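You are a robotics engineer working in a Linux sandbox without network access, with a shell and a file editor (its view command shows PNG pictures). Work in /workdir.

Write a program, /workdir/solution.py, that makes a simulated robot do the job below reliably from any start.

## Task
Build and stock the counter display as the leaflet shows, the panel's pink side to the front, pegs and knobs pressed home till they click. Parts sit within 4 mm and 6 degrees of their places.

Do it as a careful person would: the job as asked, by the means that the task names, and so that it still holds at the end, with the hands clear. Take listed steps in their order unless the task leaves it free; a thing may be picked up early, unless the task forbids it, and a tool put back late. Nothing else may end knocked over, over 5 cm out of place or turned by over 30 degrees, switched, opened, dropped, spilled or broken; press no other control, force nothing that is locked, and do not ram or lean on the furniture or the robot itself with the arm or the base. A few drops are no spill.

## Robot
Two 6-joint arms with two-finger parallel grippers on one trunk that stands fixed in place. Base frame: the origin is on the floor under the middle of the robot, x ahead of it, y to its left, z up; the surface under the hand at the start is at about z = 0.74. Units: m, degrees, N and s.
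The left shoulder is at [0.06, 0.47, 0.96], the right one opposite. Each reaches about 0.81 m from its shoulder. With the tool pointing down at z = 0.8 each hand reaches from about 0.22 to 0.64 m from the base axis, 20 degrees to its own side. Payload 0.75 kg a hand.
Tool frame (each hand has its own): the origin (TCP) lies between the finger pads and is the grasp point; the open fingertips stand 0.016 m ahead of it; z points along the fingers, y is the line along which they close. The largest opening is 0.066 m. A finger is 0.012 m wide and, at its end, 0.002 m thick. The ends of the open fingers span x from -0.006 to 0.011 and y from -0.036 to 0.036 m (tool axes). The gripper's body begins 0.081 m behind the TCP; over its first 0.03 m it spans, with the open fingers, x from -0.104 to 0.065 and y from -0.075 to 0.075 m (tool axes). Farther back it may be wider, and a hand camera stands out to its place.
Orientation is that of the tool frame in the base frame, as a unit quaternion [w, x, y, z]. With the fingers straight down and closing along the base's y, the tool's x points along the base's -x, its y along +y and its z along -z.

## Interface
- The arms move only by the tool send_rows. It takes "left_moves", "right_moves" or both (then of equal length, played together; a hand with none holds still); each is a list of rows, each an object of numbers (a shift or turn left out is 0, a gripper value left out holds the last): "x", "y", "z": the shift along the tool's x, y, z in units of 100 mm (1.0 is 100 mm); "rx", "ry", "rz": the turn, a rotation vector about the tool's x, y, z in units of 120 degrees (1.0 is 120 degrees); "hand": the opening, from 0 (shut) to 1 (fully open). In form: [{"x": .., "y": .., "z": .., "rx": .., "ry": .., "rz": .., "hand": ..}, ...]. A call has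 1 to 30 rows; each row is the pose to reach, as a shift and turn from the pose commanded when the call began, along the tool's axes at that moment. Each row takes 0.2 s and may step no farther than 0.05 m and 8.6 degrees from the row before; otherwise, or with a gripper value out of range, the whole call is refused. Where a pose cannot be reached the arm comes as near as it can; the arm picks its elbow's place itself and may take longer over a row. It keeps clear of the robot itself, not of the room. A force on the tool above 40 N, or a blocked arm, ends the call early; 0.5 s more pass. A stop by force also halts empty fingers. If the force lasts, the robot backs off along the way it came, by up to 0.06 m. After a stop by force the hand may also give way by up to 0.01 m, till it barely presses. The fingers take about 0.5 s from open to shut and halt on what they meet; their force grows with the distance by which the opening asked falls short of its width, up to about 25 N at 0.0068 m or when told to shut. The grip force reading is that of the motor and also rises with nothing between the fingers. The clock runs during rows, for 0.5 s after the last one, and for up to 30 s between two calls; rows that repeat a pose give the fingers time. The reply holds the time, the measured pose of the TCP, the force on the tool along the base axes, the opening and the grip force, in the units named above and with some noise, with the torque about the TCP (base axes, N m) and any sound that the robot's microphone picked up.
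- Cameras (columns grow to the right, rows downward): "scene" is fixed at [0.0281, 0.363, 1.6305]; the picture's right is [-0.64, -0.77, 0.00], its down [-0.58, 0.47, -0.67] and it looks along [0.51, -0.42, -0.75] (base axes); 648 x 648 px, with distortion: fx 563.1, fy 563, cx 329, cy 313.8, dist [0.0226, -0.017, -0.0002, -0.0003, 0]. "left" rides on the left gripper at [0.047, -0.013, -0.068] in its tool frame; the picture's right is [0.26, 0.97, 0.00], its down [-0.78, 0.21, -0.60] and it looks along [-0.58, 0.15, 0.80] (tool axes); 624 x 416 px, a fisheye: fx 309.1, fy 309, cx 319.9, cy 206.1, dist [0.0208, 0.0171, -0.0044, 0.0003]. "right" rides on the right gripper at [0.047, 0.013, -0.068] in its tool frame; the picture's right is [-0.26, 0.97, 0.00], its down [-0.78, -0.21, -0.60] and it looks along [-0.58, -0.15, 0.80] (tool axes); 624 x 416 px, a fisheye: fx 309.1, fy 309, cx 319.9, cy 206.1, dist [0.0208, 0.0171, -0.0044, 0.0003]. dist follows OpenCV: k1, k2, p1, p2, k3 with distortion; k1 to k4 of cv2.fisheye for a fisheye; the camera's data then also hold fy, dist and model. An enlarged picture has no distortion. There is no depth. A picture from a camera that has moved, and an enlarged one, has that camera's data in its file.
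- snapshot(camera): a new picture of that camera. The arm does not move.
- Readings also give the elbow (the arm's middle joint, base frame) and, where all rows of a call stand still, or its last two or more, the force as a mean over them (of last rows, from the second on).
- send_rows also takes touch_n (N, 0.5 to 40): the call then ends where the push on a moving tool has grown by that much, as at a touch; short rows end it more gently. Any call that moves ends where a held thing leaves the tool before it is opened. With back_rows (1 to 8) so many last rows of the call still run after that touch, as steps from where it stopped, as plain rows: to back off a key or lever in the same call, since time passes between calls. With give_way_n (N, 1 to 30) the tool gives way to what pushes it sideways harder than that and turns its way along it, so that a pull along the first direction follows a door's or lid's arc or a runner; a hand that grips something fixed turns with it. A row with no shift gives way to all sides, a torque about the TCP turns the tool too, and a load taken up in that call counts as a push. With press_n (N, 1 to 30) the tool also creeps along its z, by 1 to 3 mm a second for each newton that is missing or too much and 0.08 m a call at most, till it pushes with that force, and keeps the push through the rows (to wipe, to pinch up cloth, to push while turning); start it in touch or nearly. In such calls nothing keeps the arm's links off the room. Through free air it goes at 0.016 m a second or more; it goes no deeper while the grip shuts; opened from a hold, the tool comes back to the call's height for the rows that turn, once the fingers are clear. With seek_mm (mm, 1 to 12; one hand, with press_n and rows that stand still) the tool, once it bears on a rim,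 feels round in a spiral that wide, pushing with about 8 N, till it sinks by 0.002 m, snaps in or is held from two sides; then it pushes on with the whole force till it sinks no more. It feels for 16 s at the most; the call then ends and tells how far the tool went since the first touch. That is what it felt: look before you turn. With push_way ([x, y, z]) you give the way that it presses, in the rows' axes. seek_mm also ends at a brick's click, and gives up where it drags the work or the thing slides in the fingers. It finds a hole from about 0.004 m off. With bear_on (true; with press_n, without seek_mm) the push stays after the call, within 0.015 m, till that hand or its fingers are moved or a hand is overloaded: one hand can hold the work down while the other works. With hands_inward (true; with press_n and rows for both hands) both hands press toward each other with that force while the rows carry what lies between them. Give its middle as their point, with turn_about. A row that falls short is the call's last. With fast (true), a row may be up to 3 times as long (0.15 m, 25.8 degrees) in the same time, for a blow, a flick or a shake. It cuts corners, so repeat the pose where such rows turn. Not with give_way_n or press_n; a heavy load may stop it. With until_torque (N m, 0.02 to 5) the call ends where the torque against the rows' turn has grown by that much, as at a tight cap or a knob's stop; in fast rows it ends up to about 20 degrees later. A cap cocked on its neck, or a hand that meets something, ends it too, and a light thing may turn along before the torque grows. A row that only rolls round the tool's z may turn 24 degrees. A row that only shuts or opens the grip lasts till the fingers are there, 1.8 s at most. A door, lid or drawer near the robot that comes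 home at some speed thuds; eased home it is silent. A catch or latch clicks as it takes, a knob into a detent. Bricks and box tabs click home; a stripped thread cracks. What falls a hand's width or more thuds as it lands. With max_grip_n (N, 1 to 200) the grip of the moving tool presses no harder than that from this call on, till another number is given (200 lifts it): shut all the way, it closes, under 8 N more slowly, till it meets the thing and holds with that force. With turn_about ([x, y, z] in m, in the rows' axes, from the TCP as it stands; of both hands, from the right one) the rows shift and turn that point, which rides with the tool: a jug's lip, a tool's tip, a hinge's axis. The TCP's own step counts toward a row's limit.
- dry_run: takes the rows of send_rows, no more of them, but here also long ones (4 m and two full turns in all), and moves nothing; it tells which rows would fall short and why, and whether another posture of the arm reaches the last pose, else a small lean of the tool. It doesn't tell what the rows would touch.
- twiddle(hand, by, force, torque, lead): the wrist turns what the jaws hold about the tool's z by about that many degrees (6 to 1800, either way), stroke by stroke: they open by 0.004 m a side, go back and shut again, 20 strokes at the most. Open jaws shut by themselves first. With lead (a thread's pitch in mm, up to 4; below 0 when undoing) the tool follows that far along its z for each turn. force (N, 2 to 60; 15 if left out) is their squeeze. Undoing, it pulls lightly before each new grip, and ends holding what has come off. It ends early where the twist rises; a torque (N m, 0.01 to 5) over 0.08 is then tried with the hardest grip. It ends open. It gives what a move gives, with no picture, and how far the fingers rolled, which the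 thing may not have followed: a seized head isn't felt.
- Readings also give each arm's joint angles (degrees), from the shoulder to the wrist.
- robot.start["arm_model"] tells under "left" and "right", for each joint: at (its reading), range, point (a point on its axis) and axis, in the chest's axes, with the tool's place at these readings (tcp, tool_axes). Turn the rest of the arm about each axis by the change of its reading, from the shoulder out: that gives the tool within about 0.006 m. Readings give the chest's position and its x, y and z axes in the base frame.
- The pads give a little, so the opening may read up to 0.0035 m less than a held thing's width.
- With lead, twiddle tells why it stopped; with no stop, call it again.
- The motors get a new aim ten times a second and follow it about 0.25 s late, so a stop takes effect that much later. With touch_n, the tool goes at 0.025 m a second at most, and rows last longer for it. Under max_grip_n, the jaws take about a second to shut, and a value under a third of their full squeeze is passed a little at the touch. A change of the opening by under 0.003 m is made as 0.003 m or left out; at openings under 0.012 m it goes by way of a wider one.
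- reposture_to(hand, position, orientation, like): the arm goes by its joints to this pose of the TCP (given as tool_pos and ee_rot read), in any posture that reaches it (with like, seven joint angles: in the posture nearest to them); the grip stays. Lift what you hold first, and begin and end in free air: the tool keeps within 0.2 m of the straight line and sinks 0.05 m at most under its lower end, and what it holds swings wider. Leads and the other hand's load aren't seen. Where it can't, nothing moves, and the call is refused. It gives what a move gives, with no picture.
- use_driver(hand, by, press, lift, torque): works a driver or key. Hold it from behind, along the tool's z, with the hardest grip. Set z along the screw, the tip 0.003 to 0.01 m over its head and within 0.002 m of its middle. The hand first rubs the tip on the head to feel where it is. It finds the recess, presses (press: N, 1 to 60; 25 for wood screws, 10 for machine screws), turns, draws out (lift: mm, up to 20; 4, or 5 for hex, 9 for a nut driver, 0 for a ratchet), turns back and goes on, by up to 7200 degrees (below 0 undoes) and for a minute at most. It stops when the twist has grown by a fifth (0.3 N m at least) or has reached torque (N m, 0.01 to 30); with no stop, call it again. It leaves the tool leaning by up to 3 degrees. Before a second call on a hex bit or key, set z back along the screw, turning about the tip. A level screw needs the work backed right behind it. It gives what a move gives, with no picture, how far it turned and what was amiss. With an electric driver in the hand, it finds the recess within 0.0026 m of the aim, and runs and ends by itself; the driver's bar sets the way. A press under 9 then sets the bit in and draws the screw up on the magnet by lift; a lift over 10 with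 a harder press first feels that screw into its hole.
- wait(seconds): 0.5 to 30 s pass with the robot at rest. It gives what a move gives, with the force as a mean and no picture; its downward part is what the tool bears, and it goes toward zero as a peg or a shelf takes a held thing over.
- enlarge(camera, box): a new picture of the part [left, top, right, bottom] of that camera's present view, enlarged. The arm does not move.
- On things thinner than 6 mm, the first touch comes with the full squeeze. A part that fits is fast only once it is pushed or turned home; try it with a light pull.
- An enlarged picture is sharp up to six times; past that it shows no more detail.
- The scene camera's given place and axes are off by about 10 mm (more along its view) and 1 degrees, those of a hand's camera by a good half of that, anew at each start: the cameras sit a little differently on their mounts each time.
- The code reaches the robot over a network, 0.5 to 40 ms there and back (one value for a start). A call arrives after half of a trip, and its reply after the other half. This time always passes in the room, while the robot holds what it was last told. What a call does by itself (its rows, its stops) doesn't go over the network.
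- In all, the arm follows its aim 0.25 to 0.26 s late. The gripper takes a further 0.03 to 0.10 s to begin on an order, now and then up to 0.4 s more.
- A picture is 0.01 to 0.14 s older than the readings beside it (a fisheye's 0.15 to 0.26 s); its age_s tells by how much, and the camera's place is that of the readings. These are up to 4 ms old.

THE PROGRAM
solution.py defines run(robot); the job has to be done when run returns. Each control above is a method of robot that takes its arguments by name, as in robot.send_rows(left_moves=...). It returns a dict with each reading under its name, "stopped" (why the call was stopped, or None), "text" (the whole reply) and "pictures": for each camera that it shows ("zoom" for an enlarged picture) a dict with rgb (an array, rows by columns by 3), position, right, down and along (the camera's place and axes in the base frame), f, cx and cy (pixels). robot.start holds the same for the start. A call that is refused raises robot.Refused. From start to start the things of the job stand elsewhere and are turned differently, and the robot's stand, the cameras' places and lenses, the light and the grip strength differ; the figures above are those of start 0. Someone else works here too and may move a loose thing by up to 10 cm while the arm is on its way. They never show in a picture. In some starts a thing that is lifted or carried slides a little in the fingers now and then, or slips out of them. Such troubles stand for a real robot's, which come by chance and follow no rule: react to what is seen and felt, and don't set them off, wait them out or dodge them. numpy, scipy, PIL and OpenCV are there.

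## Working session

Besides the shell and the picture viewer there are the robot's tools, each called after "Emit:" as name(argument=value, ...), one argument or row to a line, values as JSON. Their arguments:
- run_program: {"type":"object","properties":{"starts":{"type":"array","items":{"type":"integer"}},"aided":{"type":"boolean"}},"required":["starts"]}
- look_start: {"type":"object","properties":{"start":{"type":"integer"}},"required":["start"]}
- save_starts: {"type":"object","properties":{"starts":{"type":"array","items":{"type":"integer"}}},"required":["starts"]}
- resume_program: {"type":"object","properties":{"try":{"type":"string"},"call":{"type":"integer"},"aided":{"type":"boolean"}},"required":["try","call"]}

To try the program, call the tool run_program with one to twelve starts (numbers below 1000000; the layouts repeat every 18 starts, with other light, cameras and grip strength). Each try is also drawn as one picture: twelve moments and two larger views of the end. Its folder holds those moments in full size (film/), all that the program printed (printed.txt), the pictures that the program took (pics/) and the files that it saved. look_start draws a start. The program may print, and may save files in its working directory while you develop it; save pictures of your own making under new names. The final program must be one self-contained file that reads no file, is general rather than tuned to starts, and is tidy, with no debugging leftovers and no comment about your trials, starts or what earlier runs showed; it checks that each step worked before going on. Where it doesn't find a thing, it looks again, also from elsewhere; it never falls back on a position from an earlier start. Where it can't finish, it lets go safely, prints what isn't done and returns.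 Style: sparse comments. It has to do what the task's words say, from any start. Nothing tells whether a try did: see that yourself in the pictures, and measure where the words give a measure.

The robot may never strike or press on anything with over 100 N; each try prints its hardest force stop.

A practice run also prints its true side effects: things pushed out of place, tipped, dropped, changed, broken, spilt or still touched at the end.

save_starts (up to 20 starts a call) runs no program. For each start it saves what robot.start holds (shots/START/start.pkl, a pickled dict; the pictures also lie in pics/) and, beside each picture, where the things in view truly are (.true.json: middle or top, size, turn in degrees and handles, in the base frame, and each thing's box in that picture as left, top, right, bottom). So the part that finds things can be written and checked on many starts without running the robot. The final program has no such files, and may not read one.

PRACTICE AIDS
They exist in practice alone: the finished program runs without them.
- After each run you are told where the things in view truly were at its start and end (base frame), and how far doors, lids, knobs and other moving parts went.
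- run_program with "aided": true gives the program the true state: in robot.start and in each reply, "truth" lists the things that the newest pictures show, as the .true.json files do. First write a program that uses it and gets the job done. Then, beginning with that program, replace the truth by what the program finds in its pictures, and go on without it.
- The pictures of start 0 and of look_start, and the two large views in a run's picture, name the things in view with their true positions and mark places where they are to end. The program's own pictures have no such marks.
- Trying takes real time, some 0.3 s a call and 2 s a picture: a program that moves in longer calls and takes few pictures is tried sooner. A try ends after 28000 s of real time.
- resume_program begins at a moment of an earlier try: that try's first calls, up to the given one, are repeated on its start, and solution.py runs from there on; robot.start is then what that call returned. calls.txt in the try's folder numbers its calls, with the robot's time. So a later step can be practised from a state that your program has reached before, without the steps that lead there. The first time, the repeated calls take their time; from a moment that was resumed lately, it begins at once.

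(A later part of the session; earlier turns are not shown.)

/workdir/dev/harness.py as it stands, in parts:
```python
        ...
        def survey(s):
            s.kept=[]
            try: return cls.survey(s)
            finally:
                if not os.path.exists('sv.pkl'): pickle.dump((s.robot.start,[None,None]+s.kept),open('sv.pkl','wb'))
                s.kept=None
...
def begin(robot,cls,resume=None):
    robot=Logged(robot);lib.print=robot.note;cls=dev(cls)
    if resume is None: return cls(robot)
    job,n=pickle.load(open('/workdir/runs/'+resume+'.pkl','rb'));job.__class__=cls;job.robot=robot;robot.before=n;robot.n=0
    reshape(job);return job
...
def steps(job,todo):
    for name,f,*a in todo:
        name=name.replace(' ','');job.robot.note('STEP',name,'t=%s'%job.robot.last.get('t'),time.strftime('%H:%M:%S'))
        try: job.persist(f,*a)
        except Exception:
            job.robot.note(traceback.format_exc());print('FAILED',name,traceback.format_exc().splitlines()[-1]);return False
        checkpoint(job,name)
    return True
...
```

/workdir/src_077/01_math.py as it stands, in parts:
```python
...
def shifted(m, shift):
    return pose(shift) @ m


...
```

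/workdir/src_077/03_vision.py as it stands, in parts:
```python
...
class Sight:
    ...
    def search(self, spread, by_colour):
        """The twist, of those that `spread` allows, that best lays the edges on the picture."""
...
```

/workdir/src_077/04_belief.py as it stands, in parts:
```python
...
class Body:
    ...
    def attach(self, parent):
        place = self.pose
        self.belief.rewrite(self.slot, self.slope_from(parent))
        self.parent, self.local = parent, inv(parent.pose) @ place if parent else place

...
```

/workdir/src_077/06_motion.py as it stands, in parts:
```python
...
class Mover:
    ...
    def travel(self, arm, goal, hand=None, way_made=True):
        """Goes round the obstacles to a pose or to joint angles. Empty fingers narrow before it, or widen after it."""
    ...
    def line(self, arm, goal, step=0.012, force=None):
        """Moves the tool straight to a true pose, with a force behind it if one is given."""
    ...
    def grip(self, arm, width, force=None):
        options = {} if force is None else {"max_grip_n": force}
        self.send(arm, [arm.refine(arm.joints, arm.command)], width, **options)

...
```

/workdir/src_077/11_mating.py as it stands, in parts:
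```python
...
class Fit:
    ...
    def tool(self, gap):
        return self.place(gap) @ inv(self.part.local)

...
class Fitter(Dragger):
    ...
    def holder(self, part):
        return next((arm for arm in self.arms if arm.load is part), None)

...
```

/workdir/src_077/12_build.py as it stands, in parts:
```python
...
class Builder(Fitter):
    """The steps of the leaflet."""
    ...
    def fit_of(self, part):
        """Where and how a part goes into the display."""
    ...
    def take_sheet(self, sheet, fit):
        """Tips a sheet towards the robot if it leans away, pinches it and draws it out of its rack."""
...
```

```bash
cd /workdir; cat dev/harness.py; cat /tmp/pl.py; cat solution_dev.py; cat dev/ed.py
```

```text
from lib import *
import lib,os,traceback
from log import Logged
def fmt(v,k=1): return '['+' '.join('%.*f'%(k,x) for x in np.ravel(v))+']'
def twist(t): return fmt(t[:3]/MM)+fmt(t[3:]/DEG)
lib.fmt=fmt;lib.twist=twist
def dev(cls):
    class Dev(cls):
        quiet=False
        def identify(s,*a,**k):
            s.quiet=True
            try: return cls.identify(s,*a,**k)
            finally: s.quiet=False
        def survey(s):
            s.kept=[]
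            try: return cls.survey(s)
            finally:
                if not os.path.exists('sv.pkl'): pickle.dump((s.robot.start,[None,None]+s.kept),open('sv.pkl','wb'))
                s.kept=None
        def picture(s,camera,*a):
            p=cls.picture(s,camera,*a)
            if getattr(s,'kept',None) is not None and len(s.kept)<10: s.kept.append((camera.name,p,Shot(None,None,s.arms).stance))
            return p
        def find_all(s,shots):
            cls.find_all(s,shots)
            if any(b.lost for b in s.things): s.robot.note('missing:',[b.name for b in s.things if b.lost])
        def send(s,arm,commands,hand=None,**o):
            import inspect
            q0,c0=arm.joints,arm.refine(arm.joints,arm.command);r=cls.send(s,arm,commands,hand,**o)
            with open('moves.pkl','ab') as f: pickle.dump((s.robot.n+s.robot.before,arm.side,[x.function for x in inspect.stack(0)[1:4]],q0,c0,np.array(commands),arm.joints,arm.weight(arm.joints),r,arm.load and arm.load.name,arm.drift,arm.stick),f)
            return r
        def study(s,shot,body,least=.5):
            if s.quiet: return cls.study(s,shot,body,least)
            before=inv(shot.camera.pose)@body.pose;got=[];old=lib.match
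            def spy(*a):
                r=old(*a);got.append(r);return r
            lib.match=spy
            try: r=cls.study(s,shot,body,least)
            finally: lib.match=old
            n=s.robot.n+s.robot.before;os.makedirs('ov',exist_ok=True)
            if not hasattr(shot,'im'): shot.im=(np.clip(shot.view.rgb,0,1)[...,::-1]**.8*255).astype(np.uint8).copy();shot.name='ov/%04d_%03d_%s.jpg'%(n,len(os.listdir('ov')),shot.camera.name[0])
            if got and got[0]:
                sg=got[0][5];k=shot.view.focal[0]/sg.view.focal[0]
                for u,g in zip((sg.pixels+.5)*k-.5,sg.good):
                    cv2.circle(shot.im,(int(round(u[0])),int(round(u[1]))),1,(0,255,0) if g>.4 else (0,0,255),-1)
                s.robot.note('   see',shot.name[3:-4],body.name,'%.2f %d'%r,twist(got[0][4]))
            else: s.robot.note('   see',shot.name[3:-4],body.name,'out of sight')
            cv2.imwrite(shot.name,shot.im,[cv2.IMWRITE_JPEG_QUALITY,92]);return r
    return Dev
def checkpoint(job,name):
    r=job.robot;job.robot=None;c=job.__class__;job.__class__=Finder
    for k,v in job.lenses.items():
        v.rgb=v.hsv=v.likeness=v.colour=None
    with open(name+'.pkl','wb') as f: pickle.dump((job,r.n+r.before),f)
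    job.robot=r;job.__class__=c;r.note('CHECKPOINT',name,r.n+r.before)
def reshape(job):
    fresh={'base':base_shape,'panel':panel_shape,'header':header_shape,'post':post_shape,'peg':peg_shape,'knob':knob_shape if job.knobs[0].parent else ball_shape}
    for b in job.things:
        kind=b.name.split()[-1]
        ball=b.shape.roughness>.0007
        b.shape=(BALL if ball else knob_shape()) if kind=='knob' else fresh[kind]() if kind in fresh else (card_shape if kind=='card' else tub_shape)(b.name.split()[0]);b.beads=b.shape.beads()
    for b in job.things+job.fixtures: b.kind=b.name.split()[-1]
    job.base_brought=job.base_brought or job.base_placed(1.3)
    for b in job.things:
        if not hasattr(b,'origin'): b.origin,b.lost=b.pose,False
    for a in job.arms:
        a.palm=palm_beads(a.sign)
        for k,v in (('stick',np.zeros(6)),('way_out',None),('opening',.04),('held_width',a.width)):
            if not hasattr(a,k): setattr(a,k,v)
    for b in job.fixtures: b.shape.shiny=False
    for b,n in zip(job.fixtures,('sheet rack','post rack','card rack','peg rack','knob rack')):
        if b.name=='rack': b.name=n
        if b.name=='peg rack': b.shape=rack_shape(84,13,12)
    if job.panel.parent is None and job.panel.position[0]>.7 and abs(job.panel.pose[0,2]+.03)>.03:
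        h=job.header.pose;job.panel.put(standing(*apply(h,(0,.053,0))[:2],h[2,3]-.05,bearing(h[:3,0]))@turn(2*DEG*X)@pose(.132*Z),level(1,.3,.5,.5),job.header);job.panel.attach(None)
    if hasattr(job,'prepare'): job.prepare()
def begin(robot,cls,resume=None):
    robot=Logged(robot);lib.print=robot.note;cls=dev(cls)
    if resume is None: return cls(robot)
    job,n=pickle.load(open('/workdir/runs/'+resume+'.pkl','rb'));job.__class__=cls;job.robot=robot;robot.before=n;robot.n=0
    reshape(job);return job
def where(job,bodies=None):
    print(' '.join('%s%s'%(b.name[:5],np.round(b.position,3).tolist()) for b in bodies or job.things).replace(', ',','))
def gather(job,arm,target,dirs,radii,bodies,out,near=.11,far=.2):
    for d in dirs:
        d=unit(d)
        try: job.travel(arm,job.vantage(arm,[target],lambda ways:8*ways@d,near,far,skip=bodies),hand=OPENING)
        except Trouble as e: print(e);continue
        for r in radii:
            p=job.picture(arm.camera,None if r is None else target,r)
            out.append((p,job.gains[arm.side],[inv(arm.camera.pose)@b.pose for b in bodies],arm.camera.pose))
    return out

def which(robot,names):
    """the checkpoint whose joints are those of this start"""
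    def far(n):
        job=pickle.load(open('/workdir/runs/'+n+'.pkl','rb'))[0]
        return sum(abs(np.delete(robot.start[a.side+'_joint angles'],2)*DEG*a.mirror-a.joints).sum() for a in job.arms)
    return min(names,key=far)
def steps(job,todo):
    for name,f,*a in todo:
        name=name.replace(' ','');job.robot.note('STEP',name,'t=%s'%job.robot.last.get('t'),time.strftime('%H:%M:%S'))
        try: job.persist(f,*a)
        except Exception:
            job.robot.note(traceback.format_exc());print('FAILED',name,traceback.format_exc().splitlines()[-1]);return False
        checkpoint(job,name)
    return True
def remaining(job,after):
    todo=job.steps();return todo[[t[0].replace(' ','') for t in todo].index(after.split('/')[-1])+1:]
def peeking(w):
    def tr(name):
        p=w.robot.snapshot(camera='scene');return str([[v for k,v in t.items() if k in('centre','yaw','tilt','foot_top_z')] for t in p.get('truth',[]) if name in t['name']])
    w.__class__.peek=lambda s,name:tr(name)
import glob,re,sys,numpy as np
rows=[]
for f in sorted(glob.glob('/workdir/runs/%s_start*/log.txt'%sys.argv[1])):
    L=open(f).read().splitlines();cur=None
    for i,l in enumerate(L):
        if l.startswith('GRASP panel') or l.startswith('GRASP header'):
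            v=re.findall(r'\[([^]]*)\]',l);z=[float(x) for x in v[1].split()]
            cur=dict(f=f[14:26],k=l.split()[1],sw=np.degrees(np.arcsin(z[1])),tilt=np.degrees(np.arctan2(z[0],-z[2])),n=0,mx=0,g=0,w0=None,stops=0,x=[],out='?');rows.append(cur)
        elif cur and '> pull' in l:
            p=l.split();cur['n']+=1;cur['mx']=max(cur['mx'],float(p[2]))
            v=re.findall(r'\[([^]]*)\]',l);d=[float(x) for x in v[0].split()]
            w=float(l.split(']')[1].split()[0]);cur['w0']=cur['w0'] or w;cur['w1']=w
            if d[2]<12: cur['x'].append(d[0])
            m=re.search(r' g([\d.]+)',L[i-1])
            if m: cur['g']=max(cur['g'],float(m.group(1)))
            cur['stops']+='stopped' in L[i-1]
        elif cur and '> taken' in l: cur['out']='ok';cur=None
        elif cur and l.startswith('the '): cur['out']=l[:32];cur=None
for k in ('header','panel'):
    for r in sorted([r for r in rows if r['k']==k and r['n']],key=lambda r:r['g']):
        print(r['f'],k[0],'g%4.1f sw%3.0f tilt%3.0f n%3d max%5.1f st%2d w %.1f %.1f x %.1f %.1f'%(r['g'],r['sw'],r['tilt'],r['n'],r['mx'],r['stops'],r['w0']*1e3,r['w1']*1e3,r['x'][0],r['x'][-1]),r['out'] if r['out']!='ok' else '')
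import sys; sys.path.insert(0,'/workdir/dev')
from harness import *
def run(robot):
    w=begin(robot,Builder);lib.TRIES=6
    print(steps(w,w.steps()))
def sub(p,*pairs):
    p='/workdir/src/'+p if not p.startswith('/') else p
    s=open(p).read()
    for a,b in pairs:
        assert s.count(a)==1,(p,s.count(a),a)
        s=s.replace(a,b)
    open(p,'w').write(s)
def swap(p,start,end,new):
    p='/workdir/src/'+p;s=open(p).read()
    a=s.index(start);b=s.index(end,a+1) if end else len(s)
    open(p,'w').write(s[:a]+new+s[b:])
```

```bash
cd /workdir; sed -i "s/r\['x'\]\[0\],r\['x'\]\[-1\]/(r['x'] or [0])[0],(r['x'] or [0])[-1]/" /tmp/pl.py; python3 /tmp/pl.py "07[267]"
```

```text
077_start113 h g21.2 sw 14 tilt 36 n 10 max  3.8 st 1 w 5.8 4.1 x -1.6 -1.4 
076_start100 h g21.4 sw 16 tilt 36 n 17 max  8.3 st 1 w 6.5 4.0 x -2.5 -3.4 
076_start101 h g23.2 sw 16 tilt 40 n 20 max  8.6 st 4 w 7.6 4.2 x -2.0 -3.5 
076_start99/ h g23.4 sw 17 tilt 32 n 15 max  5.0 st 0 w 6.8 4.0 x -1.5 -2.1 
076_start92/ h g26.7 sw 15 tilt 36 n 19 max 11.4 st 3 w 6.2 3.9 x -3.3 -4.8 
077_start109 h g27.3 sw 14 tilt 35 n 12 max  4.4 st 0 w 5.4 3.9 x -2.1 -1.7 
077_start114 h g28.4 sw 15 tilt 35 n 23 max 13.6 st 5 w 5.9 4.0 x -3.1 -2.8 
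076_start94/ h g31.3 sw 14 tilt 36 n 14 max  6.3 st 1 w 5.6 4.1 x -2.7 -2.8 
077_start105 h g31.6 sw 19 tilt 36 n 17 max  7.4 st 0 w 7.5 3.8 x -1.6 -3.2 
077_start107 h g32.6 sw 17 tilt 32 n 23 max 13.6 st 4 w 6.1 3.8 x -2.0 -4.5 
076_start95/ h g33.2 sw 14 tilt 36 n  7 max  1.9 st 1 w 7.7 0.0 x 1.8 -1.7 the header is not where it was
076_start102 h g33.3 sw 14 tilt 36 n 18 max  8.3 st 1 w 5.4 3.8 x 0.2 -1.1 
076_start96/ h g33.3 sw 16 tilt 40 n 18 max  7.4 st 1 w 6.6 3.9 x -1.5 -3.4 
076_start103 h g33.4 sw 16 tilt 36 n 18 max  9.4 st 1 w 5.9 4.1 x -1.6 -4.8 
076_start95/ h g33.4 sw 12 tilt 35 n 19 max 12.3 st 4 w 5.6 4.0 x -1.9 -3.4 
077_start110 h g33.5 sw 15 tilt 32 n 15 max  5.1 st 0 w 5.4 3.7 x -2.5 -4.6 
077_start111 h g33.5 sw 14 tilt 40 n 15 max  5.5 st 0 w 5.9 3.8 x -2.7 -2.4 
076_start93/ h g33.6 sw 15 tilt 35 n  9 max  3.9 st 0 w 5.5 3.8 x -1.8 -1.8 
077_start104 h g33.6 sw 18 tilt 36 n 40 max 13.6 st 4 w 6.4 5.6 x -1.5 -3.5 the header did not come up
077_start108 h g33.6 sw 21 tilt 36 n 33 max 13.6 st 4 w 7.7 4.0 x -1.3 -2.6 
077_start112 h g33.6 sw 16 tilt 32 n 24 max 13.2 st 4 w 5.5 4.0 x -1.2 -2.5 
076_start98/ h g33.8 sw 19 tilt 36 n 19 max 11.7 st 0 w 6.8 3.9 x -3.1 -2.3 
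077_start106 h g33.8 sw 14 tilt 32 n 31 max 13.6 st10 w 5.8 3.8 x -1.3 -2.4 
076_start100 p g21.7 sw 31 tilt 36 n 13 max  8.1 st 0 w 12.3 4.5 x -1.8 -13.3 
077_start113 p g21.7 sw 30 tilt 36 n 15 max  9.3 st 2 w 12.2 4.6 x -0.8 -1.3 
076_start99/ p g23.5 sw 30 tilt 36 n 17 max  7.5 st 1 w 11.7 4.5 x -0.3 -13.5 
076_start101 p g23.7 sw 30 tilt 36 n 17 max  6.8 st 1 w 11.0 4.6 x -0.2 -7.0 
076_start92/ p g26.4 sw 30 tilt 36 n 14 max  4.7 st 0 w 11.3 4.4 x -1.2 -18.4 
077_start109 p g27.3 sw 31 tilt 36 n 14 max  4.7 st 0 w 10.8 4.5 x -0.4 -13.5 
077_start114 p g28.6 sw 30 tilt 39 n 15 max  7.5 st 0 w 10.8 4.4 x -0.1 -10.4 
077_start105 p g31.5 sw 35 tilt 37 n 20 max 13.6 st 1 w 11.6 4.3 x -1.3 -15.5 
076_start94/ p g31.6 sw 30 tilt 36 n 16 max  6.5 st 2 w 11.5 4.4 x -0.6 -17.0 
077_start107 p g32.5 sw 31 tilt 36 n 12 max  3.9 st 0 w 11.2 4.2 x -0.9 -10.3 
076_start95/ p g33.3 sw 30 tilt 36 n 20 max 11.3 st 4 w 10.9 4.3 x -1.5 -15.7 
077_start112 p g33.4 sw 29 tilt 37 n 17 max  5.9 st 1 w 10.7 4.3 x -1.5 -17.2 
076_start103 p g33.5 sw 31 tilt 36 n 18 max  9.2 st 3 w 10.7 4.1 x -1.6 -8.4 
076_start93/ p g33.5 sw 29 tilt 36 n 16 max  7.5 st 2 w 10.1 4.3 x -0.6 -4.7 
076_start98/ p g33.5 sw 35 tilt 36 n 19 max 13.6 st 1 w 11.7 4.2 x -0.4 -21.5 
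077_start104 p g33.5 sw 33 tilt 36 n 24 max 13.6 st 7 w 11.2 4.0 x -0.9 -12.5 
077_start106 p g33.5 sw 29 tilt 36 n 15 max  6.2 st 0 w 10.9 4.2 x -1.2 -10.1 
077_start115 p g33.5 sw 32 tilt 36 n 19 max 13.6 st 7 w 12.1 0.0 x -1.1 -7.9 the panel is not where it was
076_start102 p g33.6 sw 29 tilt 37 n  6 max  1.9 st 0 w 5.4 4.2 x 0.0 0.0 
076_start96/ p g33.6 sw 30 tilt 36 n 16 max  4.6 st 0 w 10.6 4.3 x -0.9 -17.4 
077_start110 p g33.6 sw 30 tilt 36 n 15 max  6.9 st 1 w 10.5 4.4 x -0.7 -0.3 
077_start111 p g33.6 sw 29 tilt 37 n 15 max  4.6 st 0 w 10.9 4.2 x -1.9 -5.4 
077_start108 p g33.7 sw 36 tilt 36 n 15 max  5.3 st 0 w 12.1 4.4 x -1.0 -6.5 
```

```bash
cd /workdir; grep -n "GRASP header" -A 110 runs/077_start104/log.txt | grep -E "GRASP|> " | head -50 | cut -c1-150; grep -n "GRASP panel" -A 110 runs/077_start115/log.txt | grep -E "GRASP|> |stopped" | head -40 | cut -c1-200
```

```text
1489:GRASP header left [-21.0 2.1 -10.2] z [0.56 0.31 -0.77] x [0.81 -0.00 0.59] -6.17
1501-  > at header [0.4 0.9 0.8][-0.1 -0.4 -0.1] [15 68 37 31 55 91]
1504-  > pull 1.9 0.0 [-1.5 0.1 0.5] 0.0064 [-10 1 -8]
1506-  > pull 2.6 0.0 [-1.4 0.1 0.7] 0.0064 [-8 2 -10]
1508-  > pull 3.4 0.0 [-1.0 0.0 1.1] 0.0064 [-18 6 -9]
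1510-  > pull 4.1 0.0 [-1.3 0.1 1.3] 0.0064 [22 -5 -11]
1512-  > pull 4.9 0.0 [-1.0 -0.2 1.7] 0.0064 [-10 3 -11]
1514-  > pull 5.7 0.0 [-1.5 0.1 1.8] 0.0064 [25 -5 -13]
1516-  > pull 6.5 0.0 [-1.3 -0.1 2.2] 0.0064 [0 -1 -13]
1518-  > pull 7.2 0.0 [-1.5 -0.5 2.4] 0.0064 [-7 2 -13]
1520-  > pull 8.0 0.0 [-1.9 -0.2 2.6] 0.006 [28 -5 -11]
1522-  > pull 8.8 0.0 [-2.1 -0.4 3.3] 0.006 [-11 4 2]
1524-  > pull 9.4 0.0 [-1.6 -0.6 3.0] 0.0064 [10 -1 -11]
1526-  > pull 10.5 0.0 [-1.5 -0.8 3.3] 0.0064 [16 -4 -13]
1528-  > pull 11.2 0.0 [-1.3 -1.1 3.7] 0.0064 [-11 3 -13]
1530-  > pull 11.9 0.0 [-1.1 -1.9 5.0] 0.0064 [0 -0 -13]
1532-  > pull 12.3 0.0 [-1.4 -2.2 5.5] 0.0064 [18 -6 -15]
1534-  > pull 12.9 0.0 [-1.7 -2.5 7.2] 0.0064 [-1 -1 -15]
1536-  > pull 13.1 0.0 [-1.7 -2.8 8.1] 0.0064 [-2 -0 -16]
1538-  > pull 13.6 0.0 [-1.9 -2.7 8.6] 0.006 [26 -8 -16]
1540-  > pull 13.6 0.0 [-2.1 -2.7 9.0] 0.006 [23 -7 -18]
1542-  > pull 13.6 0.0 [-2.0 -2.7 9.3] 0.006 [24 -8 -17]
1544-  > pull 13.6 0.0 [-2.0 -3.0 9.8] 0.006 [25 -9 -17]
1546-  > pull 13.6 0.0 [-2.1 -3.0 10.1] 0.006 [23 -8 -17]
1548-  > pull 13.6 0.0 [-2.1 -2.6 10.3] 0.006 [23 -8 -17]
1550-  > pull 13.6 0.0 [-3.5 -2.8 10.8] 0.0056 [-16 5 3]
1552-  > pull 13.6 0.0 [-3.3 -2.7 9.7] 0.0056 [16 -7 -14]
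1554-  > pull 13.6 0.0 [-3.1 -2.6 10.4] 0.0056 [27 -8 -14]
1556-  > pull 13.6 0.0 [-2.8 -2.7 10.9] 0.0056 [15 -5 -16]
1558-  > pull 13.6 0.0 [-2.6 -2.8 11.5] 0.0056 [27 -9 -16]
1560-  > pull 13.6 0.0 [-2.5 -2.8 12.0] 0.0056 [25 -8 -16]
1562-  > pull 13.6 0.0 [-3.6 -2.7 12.4] 0.0056 [-1 2 2]
1564-  > pull 13.6 0.0 [-3.5 -2.8 11.9] 0.0056 [34 -10 -15]
1566-  > pull 13.6 0.0 [-3.2 -2.8 12.4] 0.0056 [33 -9 -16]
1568-  > pull 13.6 0.0 [-4.0 -2.7 13.2] 0.0052 [-2 2 1]
1570-  > pull 13.6 0.0 [-3.5 -3.0 13.3] 0.0056 [27 -9 -16]
1572-  > pull 13.6 0.0 [-3.2 -3.1 13.8] 0.0056 [12 -5 -16]
1574-  > pull 13.6 0.0 [-3.0 -3.0 14.3] 0.0056 [3 -3 -16]
1576-  > pull 13.6 0.0 [-3.2 -2.7 14.8] 0.0056 [5 -4 -14]
1578-  > pull 13.6 0.0 [-3.0 -2.6 15.9] 0.0056 [24 -10 -16]
1580-  > pull 13.6 0.0 [-2.8 -2.6 16.4] 0.0056 [19 -7 -16]
1582-  > pull 13.6 0.0 [-2.8 -2.4 16.8] 0.0056 [31 -10 -16]
1587:GRASP header left [-0.5 2.5 -10.2] z [0.60 0.31 -0.74] x [-0.77 0.00 -0.63] -6.04
1630-  > calibrated left 0 0.999 [5.2 3.6 6.1][-0.5 -0.3 -0.1]
1644-  > calibrated right 0 0.987 [-2.5 1.0 -11.8][0.2 0.3 -0.1]
1659-  > calibrated left 0 1.0 [5.2 3.6 6.1][-0.5 -0.3 -0.1]
1673-  > calibrated right 0 0.997 [-2.5 1.0 -11.8][0.2 0.3 -0.1]
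1688-  > calibrated left 0 0.994 [5.2 3.6 6.0][-0.5 -0.3 -0.1]
506:GRASP panel left [-1.9 2.2 -8.6] z [0.50 0.53 -0.69] x [-0.81 0.01 -0.59] -10.03
524-  > again panel [-2.2 3.2 -1.2][-0.5 -0.2 0.2] [15 63 33 32 43 -78]
527-  > at panel [0.5 1.0 0.4][-0.3 0.1 -0.1] [15 63 33 32 43 -77]
530-  > pull 1.9 0.0 [-1.1 -0.4 0.5] 0.0121 [11 -2 -8]
532-  > pull 2.6 0.0 [-1.3 -0.5 1.5] 0.0112 [30 -7 -6]
533-#307 send_rows {'left_moves': 1} [0.7407, 0.2127, 0.8833] F[-11.4, 4.2, 1.0] w0.0112 g32.9 stops so far: 1, the hardest at 40 N stopped in row 1 (left hand): the force on the tool passed its limit
534-  > pull 3.0 0.0 [-1.3 -0.5 1.4] 0.0112 [-11 4 1]
536-  > pull 4.0 0.0 [-0.7 -0.8 2.1] 0.0112 [31 -8 -7]
538-  > pull 4.5 0.0 [-0.9 -0.8 2.2] 0.0112 [9 -3 -8]
540-  > pull 5.4 0.0 [0.1 -1.2 6.8] 0.0112 [32 -7 -6]
542-  > pull 4.3 2.2 [-5.7 -0.4 6.3] 0.0099 [11 -5 -8]
544-  > pull 5.3 2.2 [-6.5 -0.4 6.9] 0.0096 [-6 1 -11]
546-  > pull 5.9 2.4 [-6.6 -0.1 7.5] 0.0096 [-6 -0 -11]
547-#314 send_rows {'left_moves': 1} [0.7339, 0.2118, 0.89] F[-20.2, 4.9, -0.9] w0.0093 g33.3 stops so far: 2, the hardest at 40 N stopped in row 1 (left hand): the force on the tool passed its limit 
548-  > pull 6.6 2.9 [-8.5 -1.5 7.3] 0.0093 [-20 5 -1]
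549-#315 send_rows {'left_moves': 1} [0.7326, 0.212, 0.8875] F[-22.6, 5.5, -1.8] w0.009 g33.0 stops so far: 3, the hardest at 40 N stopped in row 1 (left hand): the force on the tool passed its limit 
550-  > pull 7.5 2.9 [-9.9 -1.2 4.7] 0.009 [-23 6 -2]
552-  > pull 9.6 2.9 [-7.1 -1.8 6.6] 0.0096 [22 -6 -12]
553-#317 send_rows {'left_moves': 1} [0.7347, 0.2117, 0.8893] F[-16.7, 4.7, -1.2] w0.0093 g33.3 stops so far: 4, the hardest at 40 N stopped in row 1 (left hand): the force on the tool passed its limi
554-  > pull 9.6 2.9 [-7.7 -1.7 6.7] 0.0093 [-17 5 -1]
555-#318 send_rows {'left_moves': 2} [0.7334, 0.2118, 0.8863] F[-11.7, 3.6, -0.1] w0.0093 g32.7 stops so far: 5, the hardest at 40 N stopped in row 2 (left hand): the force on the tool passed its limi
556-  > pull 10.5 2.9 [-9.1 -1.7 3.7] 0.0093 [-12 4 -0]
558-  > pull 12.7 2.9 [-6.2 -1.5 5.6] 0.0096 [11 -2 -15]
560-  > pull 12.8 2.9 [-6.2 -1.6 6.3] 0.0096 [25 -7 -15]
562-  > pull 13.4 2.9 [-6.2 -2.1 8.6] 0.0099 [18 -6 -14]
563-#322 send_rows {'left_moves': 1} [0.7345, 0.2111, 0.8911] F[1.1, 2.4, 1.6] w0.0096 g32.9 stops so far: 6, the hardest at 40 N stopped in row 1 (left hand): the force on the tool passed its limit a
564-  > pull 13.3 3.8 [-7.9 -2.4 8.6] 0.0096 [1 2 2]
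565-#323 send_rows {'left_moves': 2} [0.7414, 0.2152, 0.9362] F[-26.3, 5.6, -3.1] w0.0 g25.7 stops so far: 6, the hardest at 40 N stopped in row 2 (left hand): the held thing left the tool; the comman
566-  > pull 13.6 4.0 [0.2 1.4 54.6] 0.0 [-26 6 -3]
597-  > calibrated left 0 0.995 [3.7 -0.1 -12.9][0.5 -0.0 -0.0]
610-  > calibrated right 0 0.991 [-5.5 -5.6 -4.6][-0.0 0.3 -0.2]
```

```bash
cd /workdir; grep -n "grip(" src/*.py | cut -c1-170; cat dev/lib.py | head -30; cat dev/log.py; sed -n 1,121p src/02_parts.py | grep -n "PANEL\|HEADER" 
```

```text
src/06_motion.py:222:                    self.grip(arm, hand)
src/06_motion.py:272:    def grip(self, arm, width, force=None):
src/09_handling.py:127:            self.grip(arm, arm.opening)
src/09_handling.py:143:        self.grip(arm, opening or arm.opening)
import glob,pickle,sys,time,json
sys.path.insert(0,'/workdir')
for _f in sorted(glob.glob('/workdir/src/*.py')): exec(compile(open(_f).read(),_f,'exec'))
np.set_printoptions(precision=4,suppress=True,linewidth=170)
from mont import mont
def campose(p):
    u,_,v=np.linalg.svd(np.column_stack([p['right'],p['down'],p['along']]));return pose(p['position'],u@v)
def overlay(view,sights,sc=1):
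    im=cv2.resize((np.clip(view.rgb,0,1)[...,::-1]*255).astype(np.uint8),None,fx=sc,fy=sc,interpolation=cv2.INTER_CUBIC)
    for s in sights:
        g=getattr(s,'good',np.ones(len(s.pixels)))
        for u,k in zip(s.pixels,g):
            x,y=np.round((u+.5)*sc-.5).astype(int)
            if 0<=x<im.shape[1]-1 and 0<=y<im.shape[0]-1: im[y:y+1+(sc>1),x:x+1+(sc>1)]=(0,255,0) if k>.4 else (0,0,255)
    return im
def refine(builder,p0,sd,groups,iters=8,reach=(6,4,3,3,2,2,2,2),verbose=True):
    """groups: dict(place,spread,shots=[(view,pre,arg,hidden)]); builder(p,arg)->list of (shape,local pose)"""
    names=list(p0);p=np.array([p0[k] for k in names],float);pi=p.copy();n=len(p);sd=np.array([sd.get(k,sd['*']) for k in names])
    for g in groups: g.setdefault('tw',np.zeros(6))
    for it in range(iters):
        rc=reach[min(it,len(reach)-1)];cache={}
        def built(arg):
            if arg not in cache: cache[arg]=[builder(dict(zip(names,p+(1e-3*np.eye(n)[k] if k>=0 else 0))),arg) for k in range(-1,n)]
            return cache[arg]
        N=n+6*len(groups);H=np.zeros((N,N));b=np.zeros(N);H[:n,:n]=np.diag(1/sd**2);b[:n]=(pi-p)/sd**2;rs=[]
        for gi,g in enumerate(groups):
            sl=np.r_[np.arange(n),n+6*gi+np.arange(6)];Pi=np.linalg.inv(g['spread']);H[np.ix_(sl[n:],sl[n:])]+=Pi;b[sl[n:]]-=Pi@g['tw'];g['sights']=[];g['res']=[]
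            for view,pre,arg,hidden in g['shots']:
                B=built(arg);ss=[]
                for j,(sh,loc) in enumerate(B[0]):
import time,pickle
class Logged:
    """dev wrapper: writes every reply's unusual lines to log.txt"""
    def __init__(s,robot,name='log.txt'):
        s.r=robot;s.start=robot.start;s.Refused=robot.Refused;s.f=open(name,'w');s.n=0;s.before=0;s.last=robot.start
    def note(s,*a): print(*a,file=s.f,flush=True)
    def __getattr__(s,k):
        fn=getattr(s.r,k)
        def call(**kw):
            try: r=fn(**kw)
            except s.Refused as e:
                s.note('   REFUSED',k,e);raise
            s.n+=1
            if 'left_tool_pos' in r: s.last=r
            usual=('t:','left_','right_','chest ','left joints allow','right joints allow')
            odd=[l for l in r.get('text','').splitlines() if l.strip() and not l.startswith(usual)] if k not in('snapshot','enlarge') else []
            d={a:(len(b) if a.endswith('moves') else b) for a,b in kw.items() if a not in('position','orientation','like')}
            side=[x for x in('left','right') if x+'_moves' in kw or kw.get('hand')==x]
            rd=' '.join(f"{r[x+'_tool_pos']} F{r.get(x+'_mean force',r[x+'_wrist_force'])} w{r[x+'_grip_width']} g{r[x+'_grasp_force']}" for x in side if x+'_tool_pos' in r)
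            s.note(f'#{s.n+s.before}',k,d,rd,*odd)
            return r
        return call
7:PANEL_HEIGHT, HEADER_HEIGHT = 132.0, 50.0
40:    shape = Shape("pink", 1.5).box((-136.5, 136.5), (-2.5, 2.5), (-PANEL_HEIGHT, 0))
47:    return Shape("white", 2.0).box((-136.5, 136.5), (-2.5, 2.5), (-HEADER_HEIGHT, 0))
```

```bash
cd /workdir; cat src/11_mating.py
```

```text
# ---------------------------------------------------------------- putting one part into another

# For each kind of part: its play at its place (mm and degrees), and how far short of it it may be seen (mm).
SEATING = {"post": (0.2, 0.15, 2.5), "panel": (0.4, 0.2, 2.5), "header": (0.4, 0.2, 2.5), "peg": (0.2, 0.8, 3.5),
           "card": (0.7, 3, 3), "knob": (0.2, 0.5, 3.5), "tub": (0.7, 0.5, 2.5)}


class Fit:
    """How a part goes home, in mm: its pose there and the way in, both in the first host's frame; the travel
    from the first touch to home, and how much of it shows that the part has entered; the part's leading points."""

    stray = 0.008  # how far aside a part may be seen and still count as being in its place's mouth
    overshoot = 3  # a part can't lie beyond a stop, so it may be seen so many times farther off that way

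    def __init__(self, part, hosts, seat, way, depth, bite, *points, rolls=(0,), spare=0.0, sway=0.0,
                 capture=0.004):
        self.part, self.hosts, self.way = part, hosts, way
        self.seat = pose(seat[:3, 3] * MM, seat[:3, :3])
        self.depth, self.bite, self.points = depth * MM, bite * MM, np.array(points) * MM
        self.rolls = pose(rotation=spin(2, np.array(rolls) * DEG))  # the turns about its own axis that make no odds
        self.spare = spare  # how far short of home it may be let go, to slide the rest by itself
        self.sway = sway  # how far the first host may rock back when it is touched
        self.capture = capture  # how far aside the part may be and still go in
        self.view = None  # how to look at it: a rating of the directions, and the least and greatest distance
        self.clicked = False

    def frame(self):
        return self.hosts[0].pose

    @property
    def forward(self):
        return self.frame()[:3, :3] @ self.way

    @property
    def home(self):
        return self.frame() @ self.seat

    def place(self, gap):
        """The part's pose in the room, `gap` short of the first touch."""
        return shifted(self.home, -(self.depth + gap) * self.forward)

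    def tool(self, gap):
        return self.place(gap) @ inv(self.part.local)

    def span(self, gap):
        """The poses at which the part may be let go, and the shift from there to `gap` short of the first touch."""
        return self.place(self.spare - self.depth) @ self.rolls, (self.spare - self.depth - gap) * self.forward

    def mouths(self):
        return apply(self.place(0), self.points)

    def gaps(self):
        return (self.mouths() - apply(self.part.pose, self.points)) @ self.forward

    def aside(self):
        return apply(self.part.pose, self.points) - self.mouths() + np.outer(self.gaps(), self.forward)

    def short(self):
        """How far the part still is from home."""
        return self.gaps().max() + self.depth

    def rock(self, base):
        """Allows for the hosts having been rocked about their feet."""
        self.hosts[0].loosen(variances(0, self.sway * np.array([250, 25, 80])), base.pose @ pose(SOCKET_V * MM * Y))

    def engaged(self):
        return self.gaps().min() < 0 and self.short() > -0.03 and norm(self.aside()).max() < self.stray

    def seated(self):
        return self.engaged() and -self.overshoot < self.short() / (SEATING[self.part.kind][2] * MM) < 1

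    def note(self, place):
        """Notes the part as mounted at a pose."""
        carrier = self.hosts[-1 if self.hosts[-1].kind == "base" else 0]
        self.part.put(place, variances(*SEATING[self.part.kind][:2]), carrier)


class Grooves(Fit):
    """A fit between two posts, in the axes of the base, from the middle between the posts' tops."""

    stray = 0.02

    def frame(self):
        first, second, base = (host.pose for host in self.hosts)
        along = second[:3, 3] - first[:3, 3]
        return frame((first + second)[:3, 3] / 2, base[:3, 2], np.cross(base[:3, 2], along))

    def rock(self, _):
        for post in self.hosts[:2]:
            post.loosen(variances(0, 0.2), post.pose @ pose(-POST_HEIGHT * MM * Z))


class Hook(Fit):
    """A fit on a peg, from the peg's collar and in the panel's axes as the peg slants them."""

    overshoot = 1

    def frame(self):
        panel, peg = (host.pose for host in self.hosts)
        return pose(peg[:3, 3], alignment(panel[:3, 1], peg[:3, 2]) @ panel[:3, :3])


class Fitter(Dragger):
    """Guides a held part home under the eyes of both hands."""

    def holder(self, part):
        return next((arm for arm in self.arms if arm.load is part), None)

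    def fetch(self, fit, grasps, bonus, opening, thickness, lift, gap, doubt, radius=None, gropes=()):
        """Takes a part up in a way that suits its place, unless it is in a hand already."""
        part, arm = fit.part, self.holder(fit.part)
        if not arm:
            lift = (fit.gaps().min() - gap) * fit.forward if fit.engaged() else lift * Z
            arm, grasp, _ = self.choose_with_room(part, grasps, bonus, opening, lift, *fit.span(gap))
            self.approach(arm, part, grasp, opening, doubt, radius)
            self.clasp(arm, part, grasp, thickness, gropes=gropes)
            self.lift(arm, lift)
        return arm

    def shake(self, arm, shift, twist):
        """Allows for the load having moved in the fingers."""
        self.check_hold(arm)
        doubt = variances((shift, 0.3 * shift, shift), (0.6 * twist, twist, 0.4 * twist))
        arm.load.loosen(doubt, arm.tool.pose @ pose(TIP))

    def find_in_hand(self, arm, shots):
        """Measures how the load sits in the fingers, in which it may have slid or swung. Returns the share
        and the number of the edge points that bear this out."""
        part, tool, before = arm.load, arm.tool.pose, self.belief.save()
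        down = -Z + tool[2, 1] * tool[:3, 1]
        best, state = (0.0, 0.0), before
        changes = [(0, 0, 1.5, 2), (0, 0, 4, 10)] + [(slid, 0, 5, 6) for slid in (10, -10, 20, 30, 40, 50)]
        changes += [(0, rolled, 2, 8) for rolled in (-44, -22, 22, 44) if part.kind == "knob"]
        for slid, rolled, shift, twist in changes:
            part.local = inv(tool) @ shifted(part.pose, slid * MM * down)
            part.local[:3, :3] = spin(1, rolled * DEG) @ part.local[:3, :3]
            if part.shape.distance(apply(inv(part.local), TIP[None] - 0.008 * Z))[0] < 0.012:
                self.shake(arm, shift, twist)
                good, share = self.review(part, shots, 0.45)
                if share > 0.5 and good * share > 1.04 * best[0] * best[1]:
                    best, state = (share, good), self.belief.save()
            self.belief.restore(before)
        self.belief.restore(state)
        return best

    def disturb(self, arm, fit, shift, twist):
        """Allows for the load and its hosts having touched."""
        self.shake(arm, shift, twist)
        fit.rock(self.base)

    def track(self, arm, shot):
        """Studies the load, and tries whether it has slid where it fits badly."""
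        before = self.belief.save()
        found, after = self.study(shot, arm.load, 0.45), self.belief.save()
        if found and found[0] < 0.6:
            self.belief.restore(before)
            better = self.find_in_hand(arm, [shot])
            print("  > tracked", fmt(found, 2), fmt(better, 2))
            if better[0] > found[0] + 0.2 and better[1] > max(1.3 * found[1], 60):
                return better
            self.belief.restore(after)
        return found

    def regard(self, arm, fit):
        """Finds the hosts and the load again in whole pictures. Returns whether the load was seen."""
        shot = self.shoot(self.other(arm).camera)
        shot.vague = 0.01 * (fit.mouths().mean(0) - shot.camera.position)
        share, count = self.spot(shot, self.base, (level(3, 1), level(20, 6), level(10, 3))) or (1, 0)
        if share < 0.55 and count >= 100 * share:
            raise Lost(self.base)
        fit.rock(self.base)
        for host in fit.hosts:
            if host is not self.base:
                self.study(shot, host)
        seen = self.find_in_hand(arm, [shot, self.shoot(arm.camera)])[0] > 0
        self.report(fit, "regarded")
        return seen

    def look_on(self, arm, fit, rate):
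        """Brings the other hand's camera to where it sees the load and its place, and leaves the load its way."""
        other, end = self.other(arm), fit.tool(fit.spare - fit.depth)
        ahead = arm.solve(np.array([fit.tool(0), end, backed(end, STAND_OFF)]))[0]
        points = np.vstack([fit.mouths(), apply(fit.part.pose, fit.points)])
        self.travel(other, self.vantage(other, points, rate, *fit.view[1:], ahead=ahead), hand=OPENING)

    def present(self, arm, fit, gap, rate, near=0.12, far=0.22, bonus=0.0):
        """Holds the load before its place, under the other hand's eyes."""
        fit.view = rate, near, far
        fit.seat[:3, :3] = (inv(fit.frame()) @ self.best_target(arm, *fit.span(gap), bonus))[:3, :3]
        self.make_way(arm, fit.tool(gap))
        self.travel(arm, fit.tool(gap))
        self.check_hold(arm)
        arm.way_out = fit.tool(gap)
        for whim in range(3):
            self.look_on(arm, fit, lambda ways: rate(ways) + 2 * whim * ways @ unit(RNG.normal(size=3)))
            if self.regard(arm, fit):
                return
        raise Trouble(f"the {fit.part.name} is not to be seen in the hand")

    def compare(self, arm, fit, radius=0.03):
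        """Measures the load against its hosts in enlarged pictures of its leading points."""
        camera, doubts = self.other(arm).camera, [variances(0, 0), variances((1, 1, 4), 0.3)]
        for point in fit.points:
            gap = np.clip(fit.gaps().mean(), 0, 0.04)
            target = apply(fit.place(gap / 2), point)
            shot = self.shoot(camera, target, radius + gap / 2)
            shot.vague = 0.025 * (target - camera.position)
            seen = [self.spot(shot, host, doubts[:1 + (host in self.posts)], None, 0.45) for host in fit.hosts]
            if any(found and found[0] < 0.3 for found in seen + [self.track(arm, shot)]):
                if not self.regard(arm, fit):
                    raise Trouble(f"the {fit.part.name} is not to be seen in the hand")
                break
        self.report(fit, "seen")

    def look_across(self, arm, fit):
        """Compares from another side and comes back, since one view tells little of the distances along it."""
        other = self.other(arm)
        first, sight = other.joints, unit(other.camera.position - fit.mouths().mean(0))
        whim = unit(RNG.normal(size=3))
        with contextlib.suppress(NoWay):
            self.look_on(arm, fit, lambda ways: 0.3 * (fit.view[0](ways) + ways @ whim) - 5 * (ways @ sight) ** 2)
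            print("  > across", fmt(sight, 2), fmt(unit(other.camera.position - fit.mouths().mean(0)), 2))
            self.compare(arm, fit)
        self.travel(other, first)

    def report(self, fit, words):
        print("  >", words, fit.part.name, "aside", fmt(fit.aside() / MM), "gaps", fmt(fit.gaps() / MM), "sd", fmt(np.sqrt(np.diag(fit.part.doubt(fit.hosts[0], fit.points[0]))) / MM, 2), "tilt", fmt(offset(fit.place(0), fit.part.pose)[3:] / DEG))

    def peck(self, arm, fit, lead, tolerance, back=0.0):
        """Aims the load at its place, shifted by `lead`, and moves it a little way in."""
        for gap in (0.0035, 0.002, 0.003, 0.002, 0.003, 0.002):
            self.ease(arm, shifted(fit.tool(gap + back), lead))
            self.report(fit, "eased")
            if norm(fit.aside() - lead).max() < tolerance:
                break
        self.ease(arm, shifted(fit.tool(-min(fit.bite + 0.003 + fit.sway, fit.depth)), lead), 0.0015, learn=0)
        self.report(fit, "pecked")

    def enter(self, arm, fit, tolerance):
        """Leads the load into the mouth of its place. Where it lands on the rim, it is aimed to the other side."""
        lead = np.zeros(3)
        for attempt in range(8):
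            if fit.gaps().min() < 0.008:
                self.line(arm, shifted(arm.tool.pose, (fit.gaps().min() - 0.014) * fit.forward), 0.008)
            elif fit.gaps().min() > 0.019:
                self.line(arm, fit.tool(0.016), 0.008)
            self.ease(arm, fit.tool(0.009 + fit.sway * (attempt > 0)))
            self.disturb(arm, fit, 0.2, 0.3)
            if attempt % 2 == 0:
                self.look_across(arm, fit)
            self.compare(arm, fit)
            if norm(fit.aside()).max() > 0.008 or fit.gaps().min() < 0.001:
                continue
            self.peck(arm, fit, lead, tolerance)
            self.disturb(arm, fit, 0.7, 0.7)
            self.compare(arm, fit)
            if fit.gaps().max() < -fit.bite and norm(fit.aside()).max() < fit.capture:
                return
            lead = 0.7 * lead - 0.4 * fit.aside()[fit.gaps().argmax()] + 0.0003 * RNG.choice(ring_of(fit.forward, 8))
            lead *= min(1, 1.5 * tolerance / norm(lead))
            print("  > lead", fmt(lead / MM))
        raise Trouble(f"the {fit.part.name} does not go in")

    def drive(self, arm, fit, forces, close=1.0 * MM):
        """Slides an entered load home, and pushes harder each time that it stays short."""
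        while fit.short() > fit.spare + 0.03:
            before = fit.short()
            self.line(arm, fit.tool(max(before - 0.045, fit.spare + 0.02) - fit.depth), 0.006)
            self.disturb(arm, fit, 0.7, 0.7)
            self.compare(arm, fit, 0.06)
            if fit.short() > before - 0.005:
                break
        spares = np.arange(0, fit.spare + 1e-6, 0.002)
        joints = arm.solve(np.array([fit.tool(spare - fit.depth) for spare in spares]))[0]
        spare = spares[np.argmax((self.clearance(arm, joints, 0.02, alone=True) > 0.005) | (spares == spares[-1]))]
        for pushes, force in enumerate(forces):
            self.ease(arm, fit.tool(spare - fit.depth - 0.001), 0.003, force * fit.forward, 0)
            self.report(fit, "pushed")
            self.disturb(arm, fit, 0.7, 0.7)
            self.compare(arm, fit, 0.05)
            if fit.short() < spare + close + pushes * MM:
                return
        raise Trouble(f"the {fit.part.name} does not go home")

    def lean(self, arm, q, force, heading=np.zeros(3)):
        """Pushes with a force from the given joints, and with what their friction takes of a move along `heading`."""
        way = np.sign(np.linalg.solve(arm.jacobian(q), np.r_[heading, 0, 0, 0]))
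        return self.send(arm, [arm.rest(q) + way * arm.play(q) + arm.give(q, force)] * (1 + heading.any()))

    def heard_click(self):
        return any(sound in self.heard for sound in ("snap", "click"))

    def press(self, arm, fit, most, brace=None):
        """Pushes the load harder and harder till it clicks; another hand may hold against it.
        Returns whether it went in at all."""
        self.heard, start, gone, given = "", shifted(arm.tool.pose, -fit.aside().mean(0)), 0.0, 0.0
        anchor, push, hold = brace and brace.joints, 2.0, 2.0
        while push <= most and gone < fit.depth + 0.012 and abs(given) < 0.008:
            goal = shifted(start, (gone + 0.001) * fit.forward)
            miss = (goal - arm.tool.pose)[:3, 3]
            heading = 0.001 * fit.forward + max(0, norm(miss) - 0.002) * unit(miss)
            done = self.lean(arm, arm.solve(goal)[0], push * fit.forward, heading)
            gone = (arm.tool.pose - start)[:3, 3] @ fit.forward
            if brace:
                given = (brace.tool.pose - brace.tool_at(anchor))[:3, 3] @ fit.forward
            print("  > press", push, hold, fmt((arm.tool.pose - start)[:3, 3] / MM), brace and fmt((brace.tool.pose - brace.tool_at(anchor))[:3, 3] / MM), fmt(arm.wrench[:3], 0), brace and fmt(brace.wrench[:3], 0), fmt((arm.flange(arm.rest(arm.joints) - arm.give(arm.joints, arm.wrench)) - arm.command)[:3, 3] / MM))
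            if brace and push >= 12 and gone - given < 0.0012:
                break
            push += 2.5 if given < 0.002 else 0.5
            hold += 2.5 if given > -0.002 else 0.5
            if self.heard_click() or not done or brace and not self.lean(brace, anchor, -hold * fit.forward):
                break
        hands = [(arm, arm.joints)] + [(brace, anchor)] * bool(brace)
        ramps = [np.linspace(hand.refine(hand.joints, hand.command), hand.rest(q), int(push / 5) + 2)
                 for hand, q in hands]
        for commands in list(zip(*ramps))[1:]:
            for (hand, _), command in zip(hands, commands):
                self.send(hand, [command])
        fit.clicked = self.heard_click()
        return fit.clicked or gone - given >= 0.0012

    def check_seat(self, fit, arms):
        """Looks whether a part is at its place, from more sides if need be, and notes it there."""
        part, released, astray = fit.part, fit.part.pose, 0
        along = pose(fit.home[:3, 3], alignment(Z, fit.forward))
        doubts = [variances((0.3, 0.3, 2), 0.3), variances((1.5, 1.5, 3), 2),
                  variances((1.5, 1.5, 5 + fit.spare / MM), 3)]
        others = () if fit.clicked else self.views_round(arms[0], fit.home[:3, 3], 0.7, 0.16, 0.3, [part])
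        for arm in itertools.chain(arms, others):
            fit.note(fit.home)
            shot = self.shoot(arm.camera, part.position, max(0.045, 1.3 * part.shape.radius()))
            for host in fit.hosts:
                self.study(shot, host)
            share, count = self.spot(shot, part, doubts, along) or (0, 0)
            seen = share >= 0.55 and count > 25
            print("  > left", part.name, round(share, 2), round(count), twist(offset(fit.home, part.pose)))
            if seen and fit.seated():
                slants = part in self.pegs and part.pose[:3, 2] @ fit.forward > np.cos(4 * DEG)
                return fit.note(part.pose if slants else fit.home)
            astray += seen
            if astray == 2 and not fit.clicked:
                part.attach(None)
                raise Trouble(f"the {part.name} is not home")
        if fit.clicked:
            return fit.note(fit.home)
        part.put(released, variances(1, 1))
        raise Lost(part)

    def leave(self, arm, fit, opening=None, eyes=None):
        """Lets go of a part at its place, and checks that it stays there."""
        arm.way_out = None
        self.relax(arm)
        self.release(arm, opening=opening)
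        self.check_seat(fit, eyes or [self.other(arm), arm])
```

```bash
cd /workdir; cat > dev/x_draw.py <<'EOF'
import sys,os,re; sys.path.insert(0,'/workdir/dev')
from harness import *
def run(robot):
    k=int(re.search(r'start(\d+)',os.getcwd()).group(1)) if 'start' in os.getcwd() else int(abs(robot.start['left_tool_pos'][0])*1e4)
    G=(9,14,19)[k%3]
    class B(Builder):
        def draw_out(self,arm,foot,most):
            self.grip(arm,0,G)
            lib.print('  > soft',G,arm.width)
            try: Builder.draw_out(self,arm,foot,most)
            finally:
                self.grip(arm,0 if arm.load else arm.width,200)
    w=begin(robot,B);lib.TRIES=2
    def first():
        w.survey()
        for p in w.things: p.origin=p.pose
    def drop(sheet):
        def f():
            fit=w.fit_of(sheet);fit.span=lambda d:(None,None);fit.aside=lambda:np.zeros(3)
            w.take_sheet(sheet,fit)
            arm=w.holder(sheet)
            w.line(arm,shifted(arm.tool.pose,0.03*Z))
            w.travel(arm,aim((0.22,0.72,1.05),0,0))
            sheet.attach(None);arm.load=None;w.grip(arm,.05);sheet.known=False;sheet.origin=None;w.things.remove(sheet)
        return f
    print(os.getcwd(),G,steps(w,[('survey',first),('p',drop(w.panel)),('h',drop(w.header))]))
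EOF
cp dev/x_draw.py solution.py
```

```text
(no output)
```

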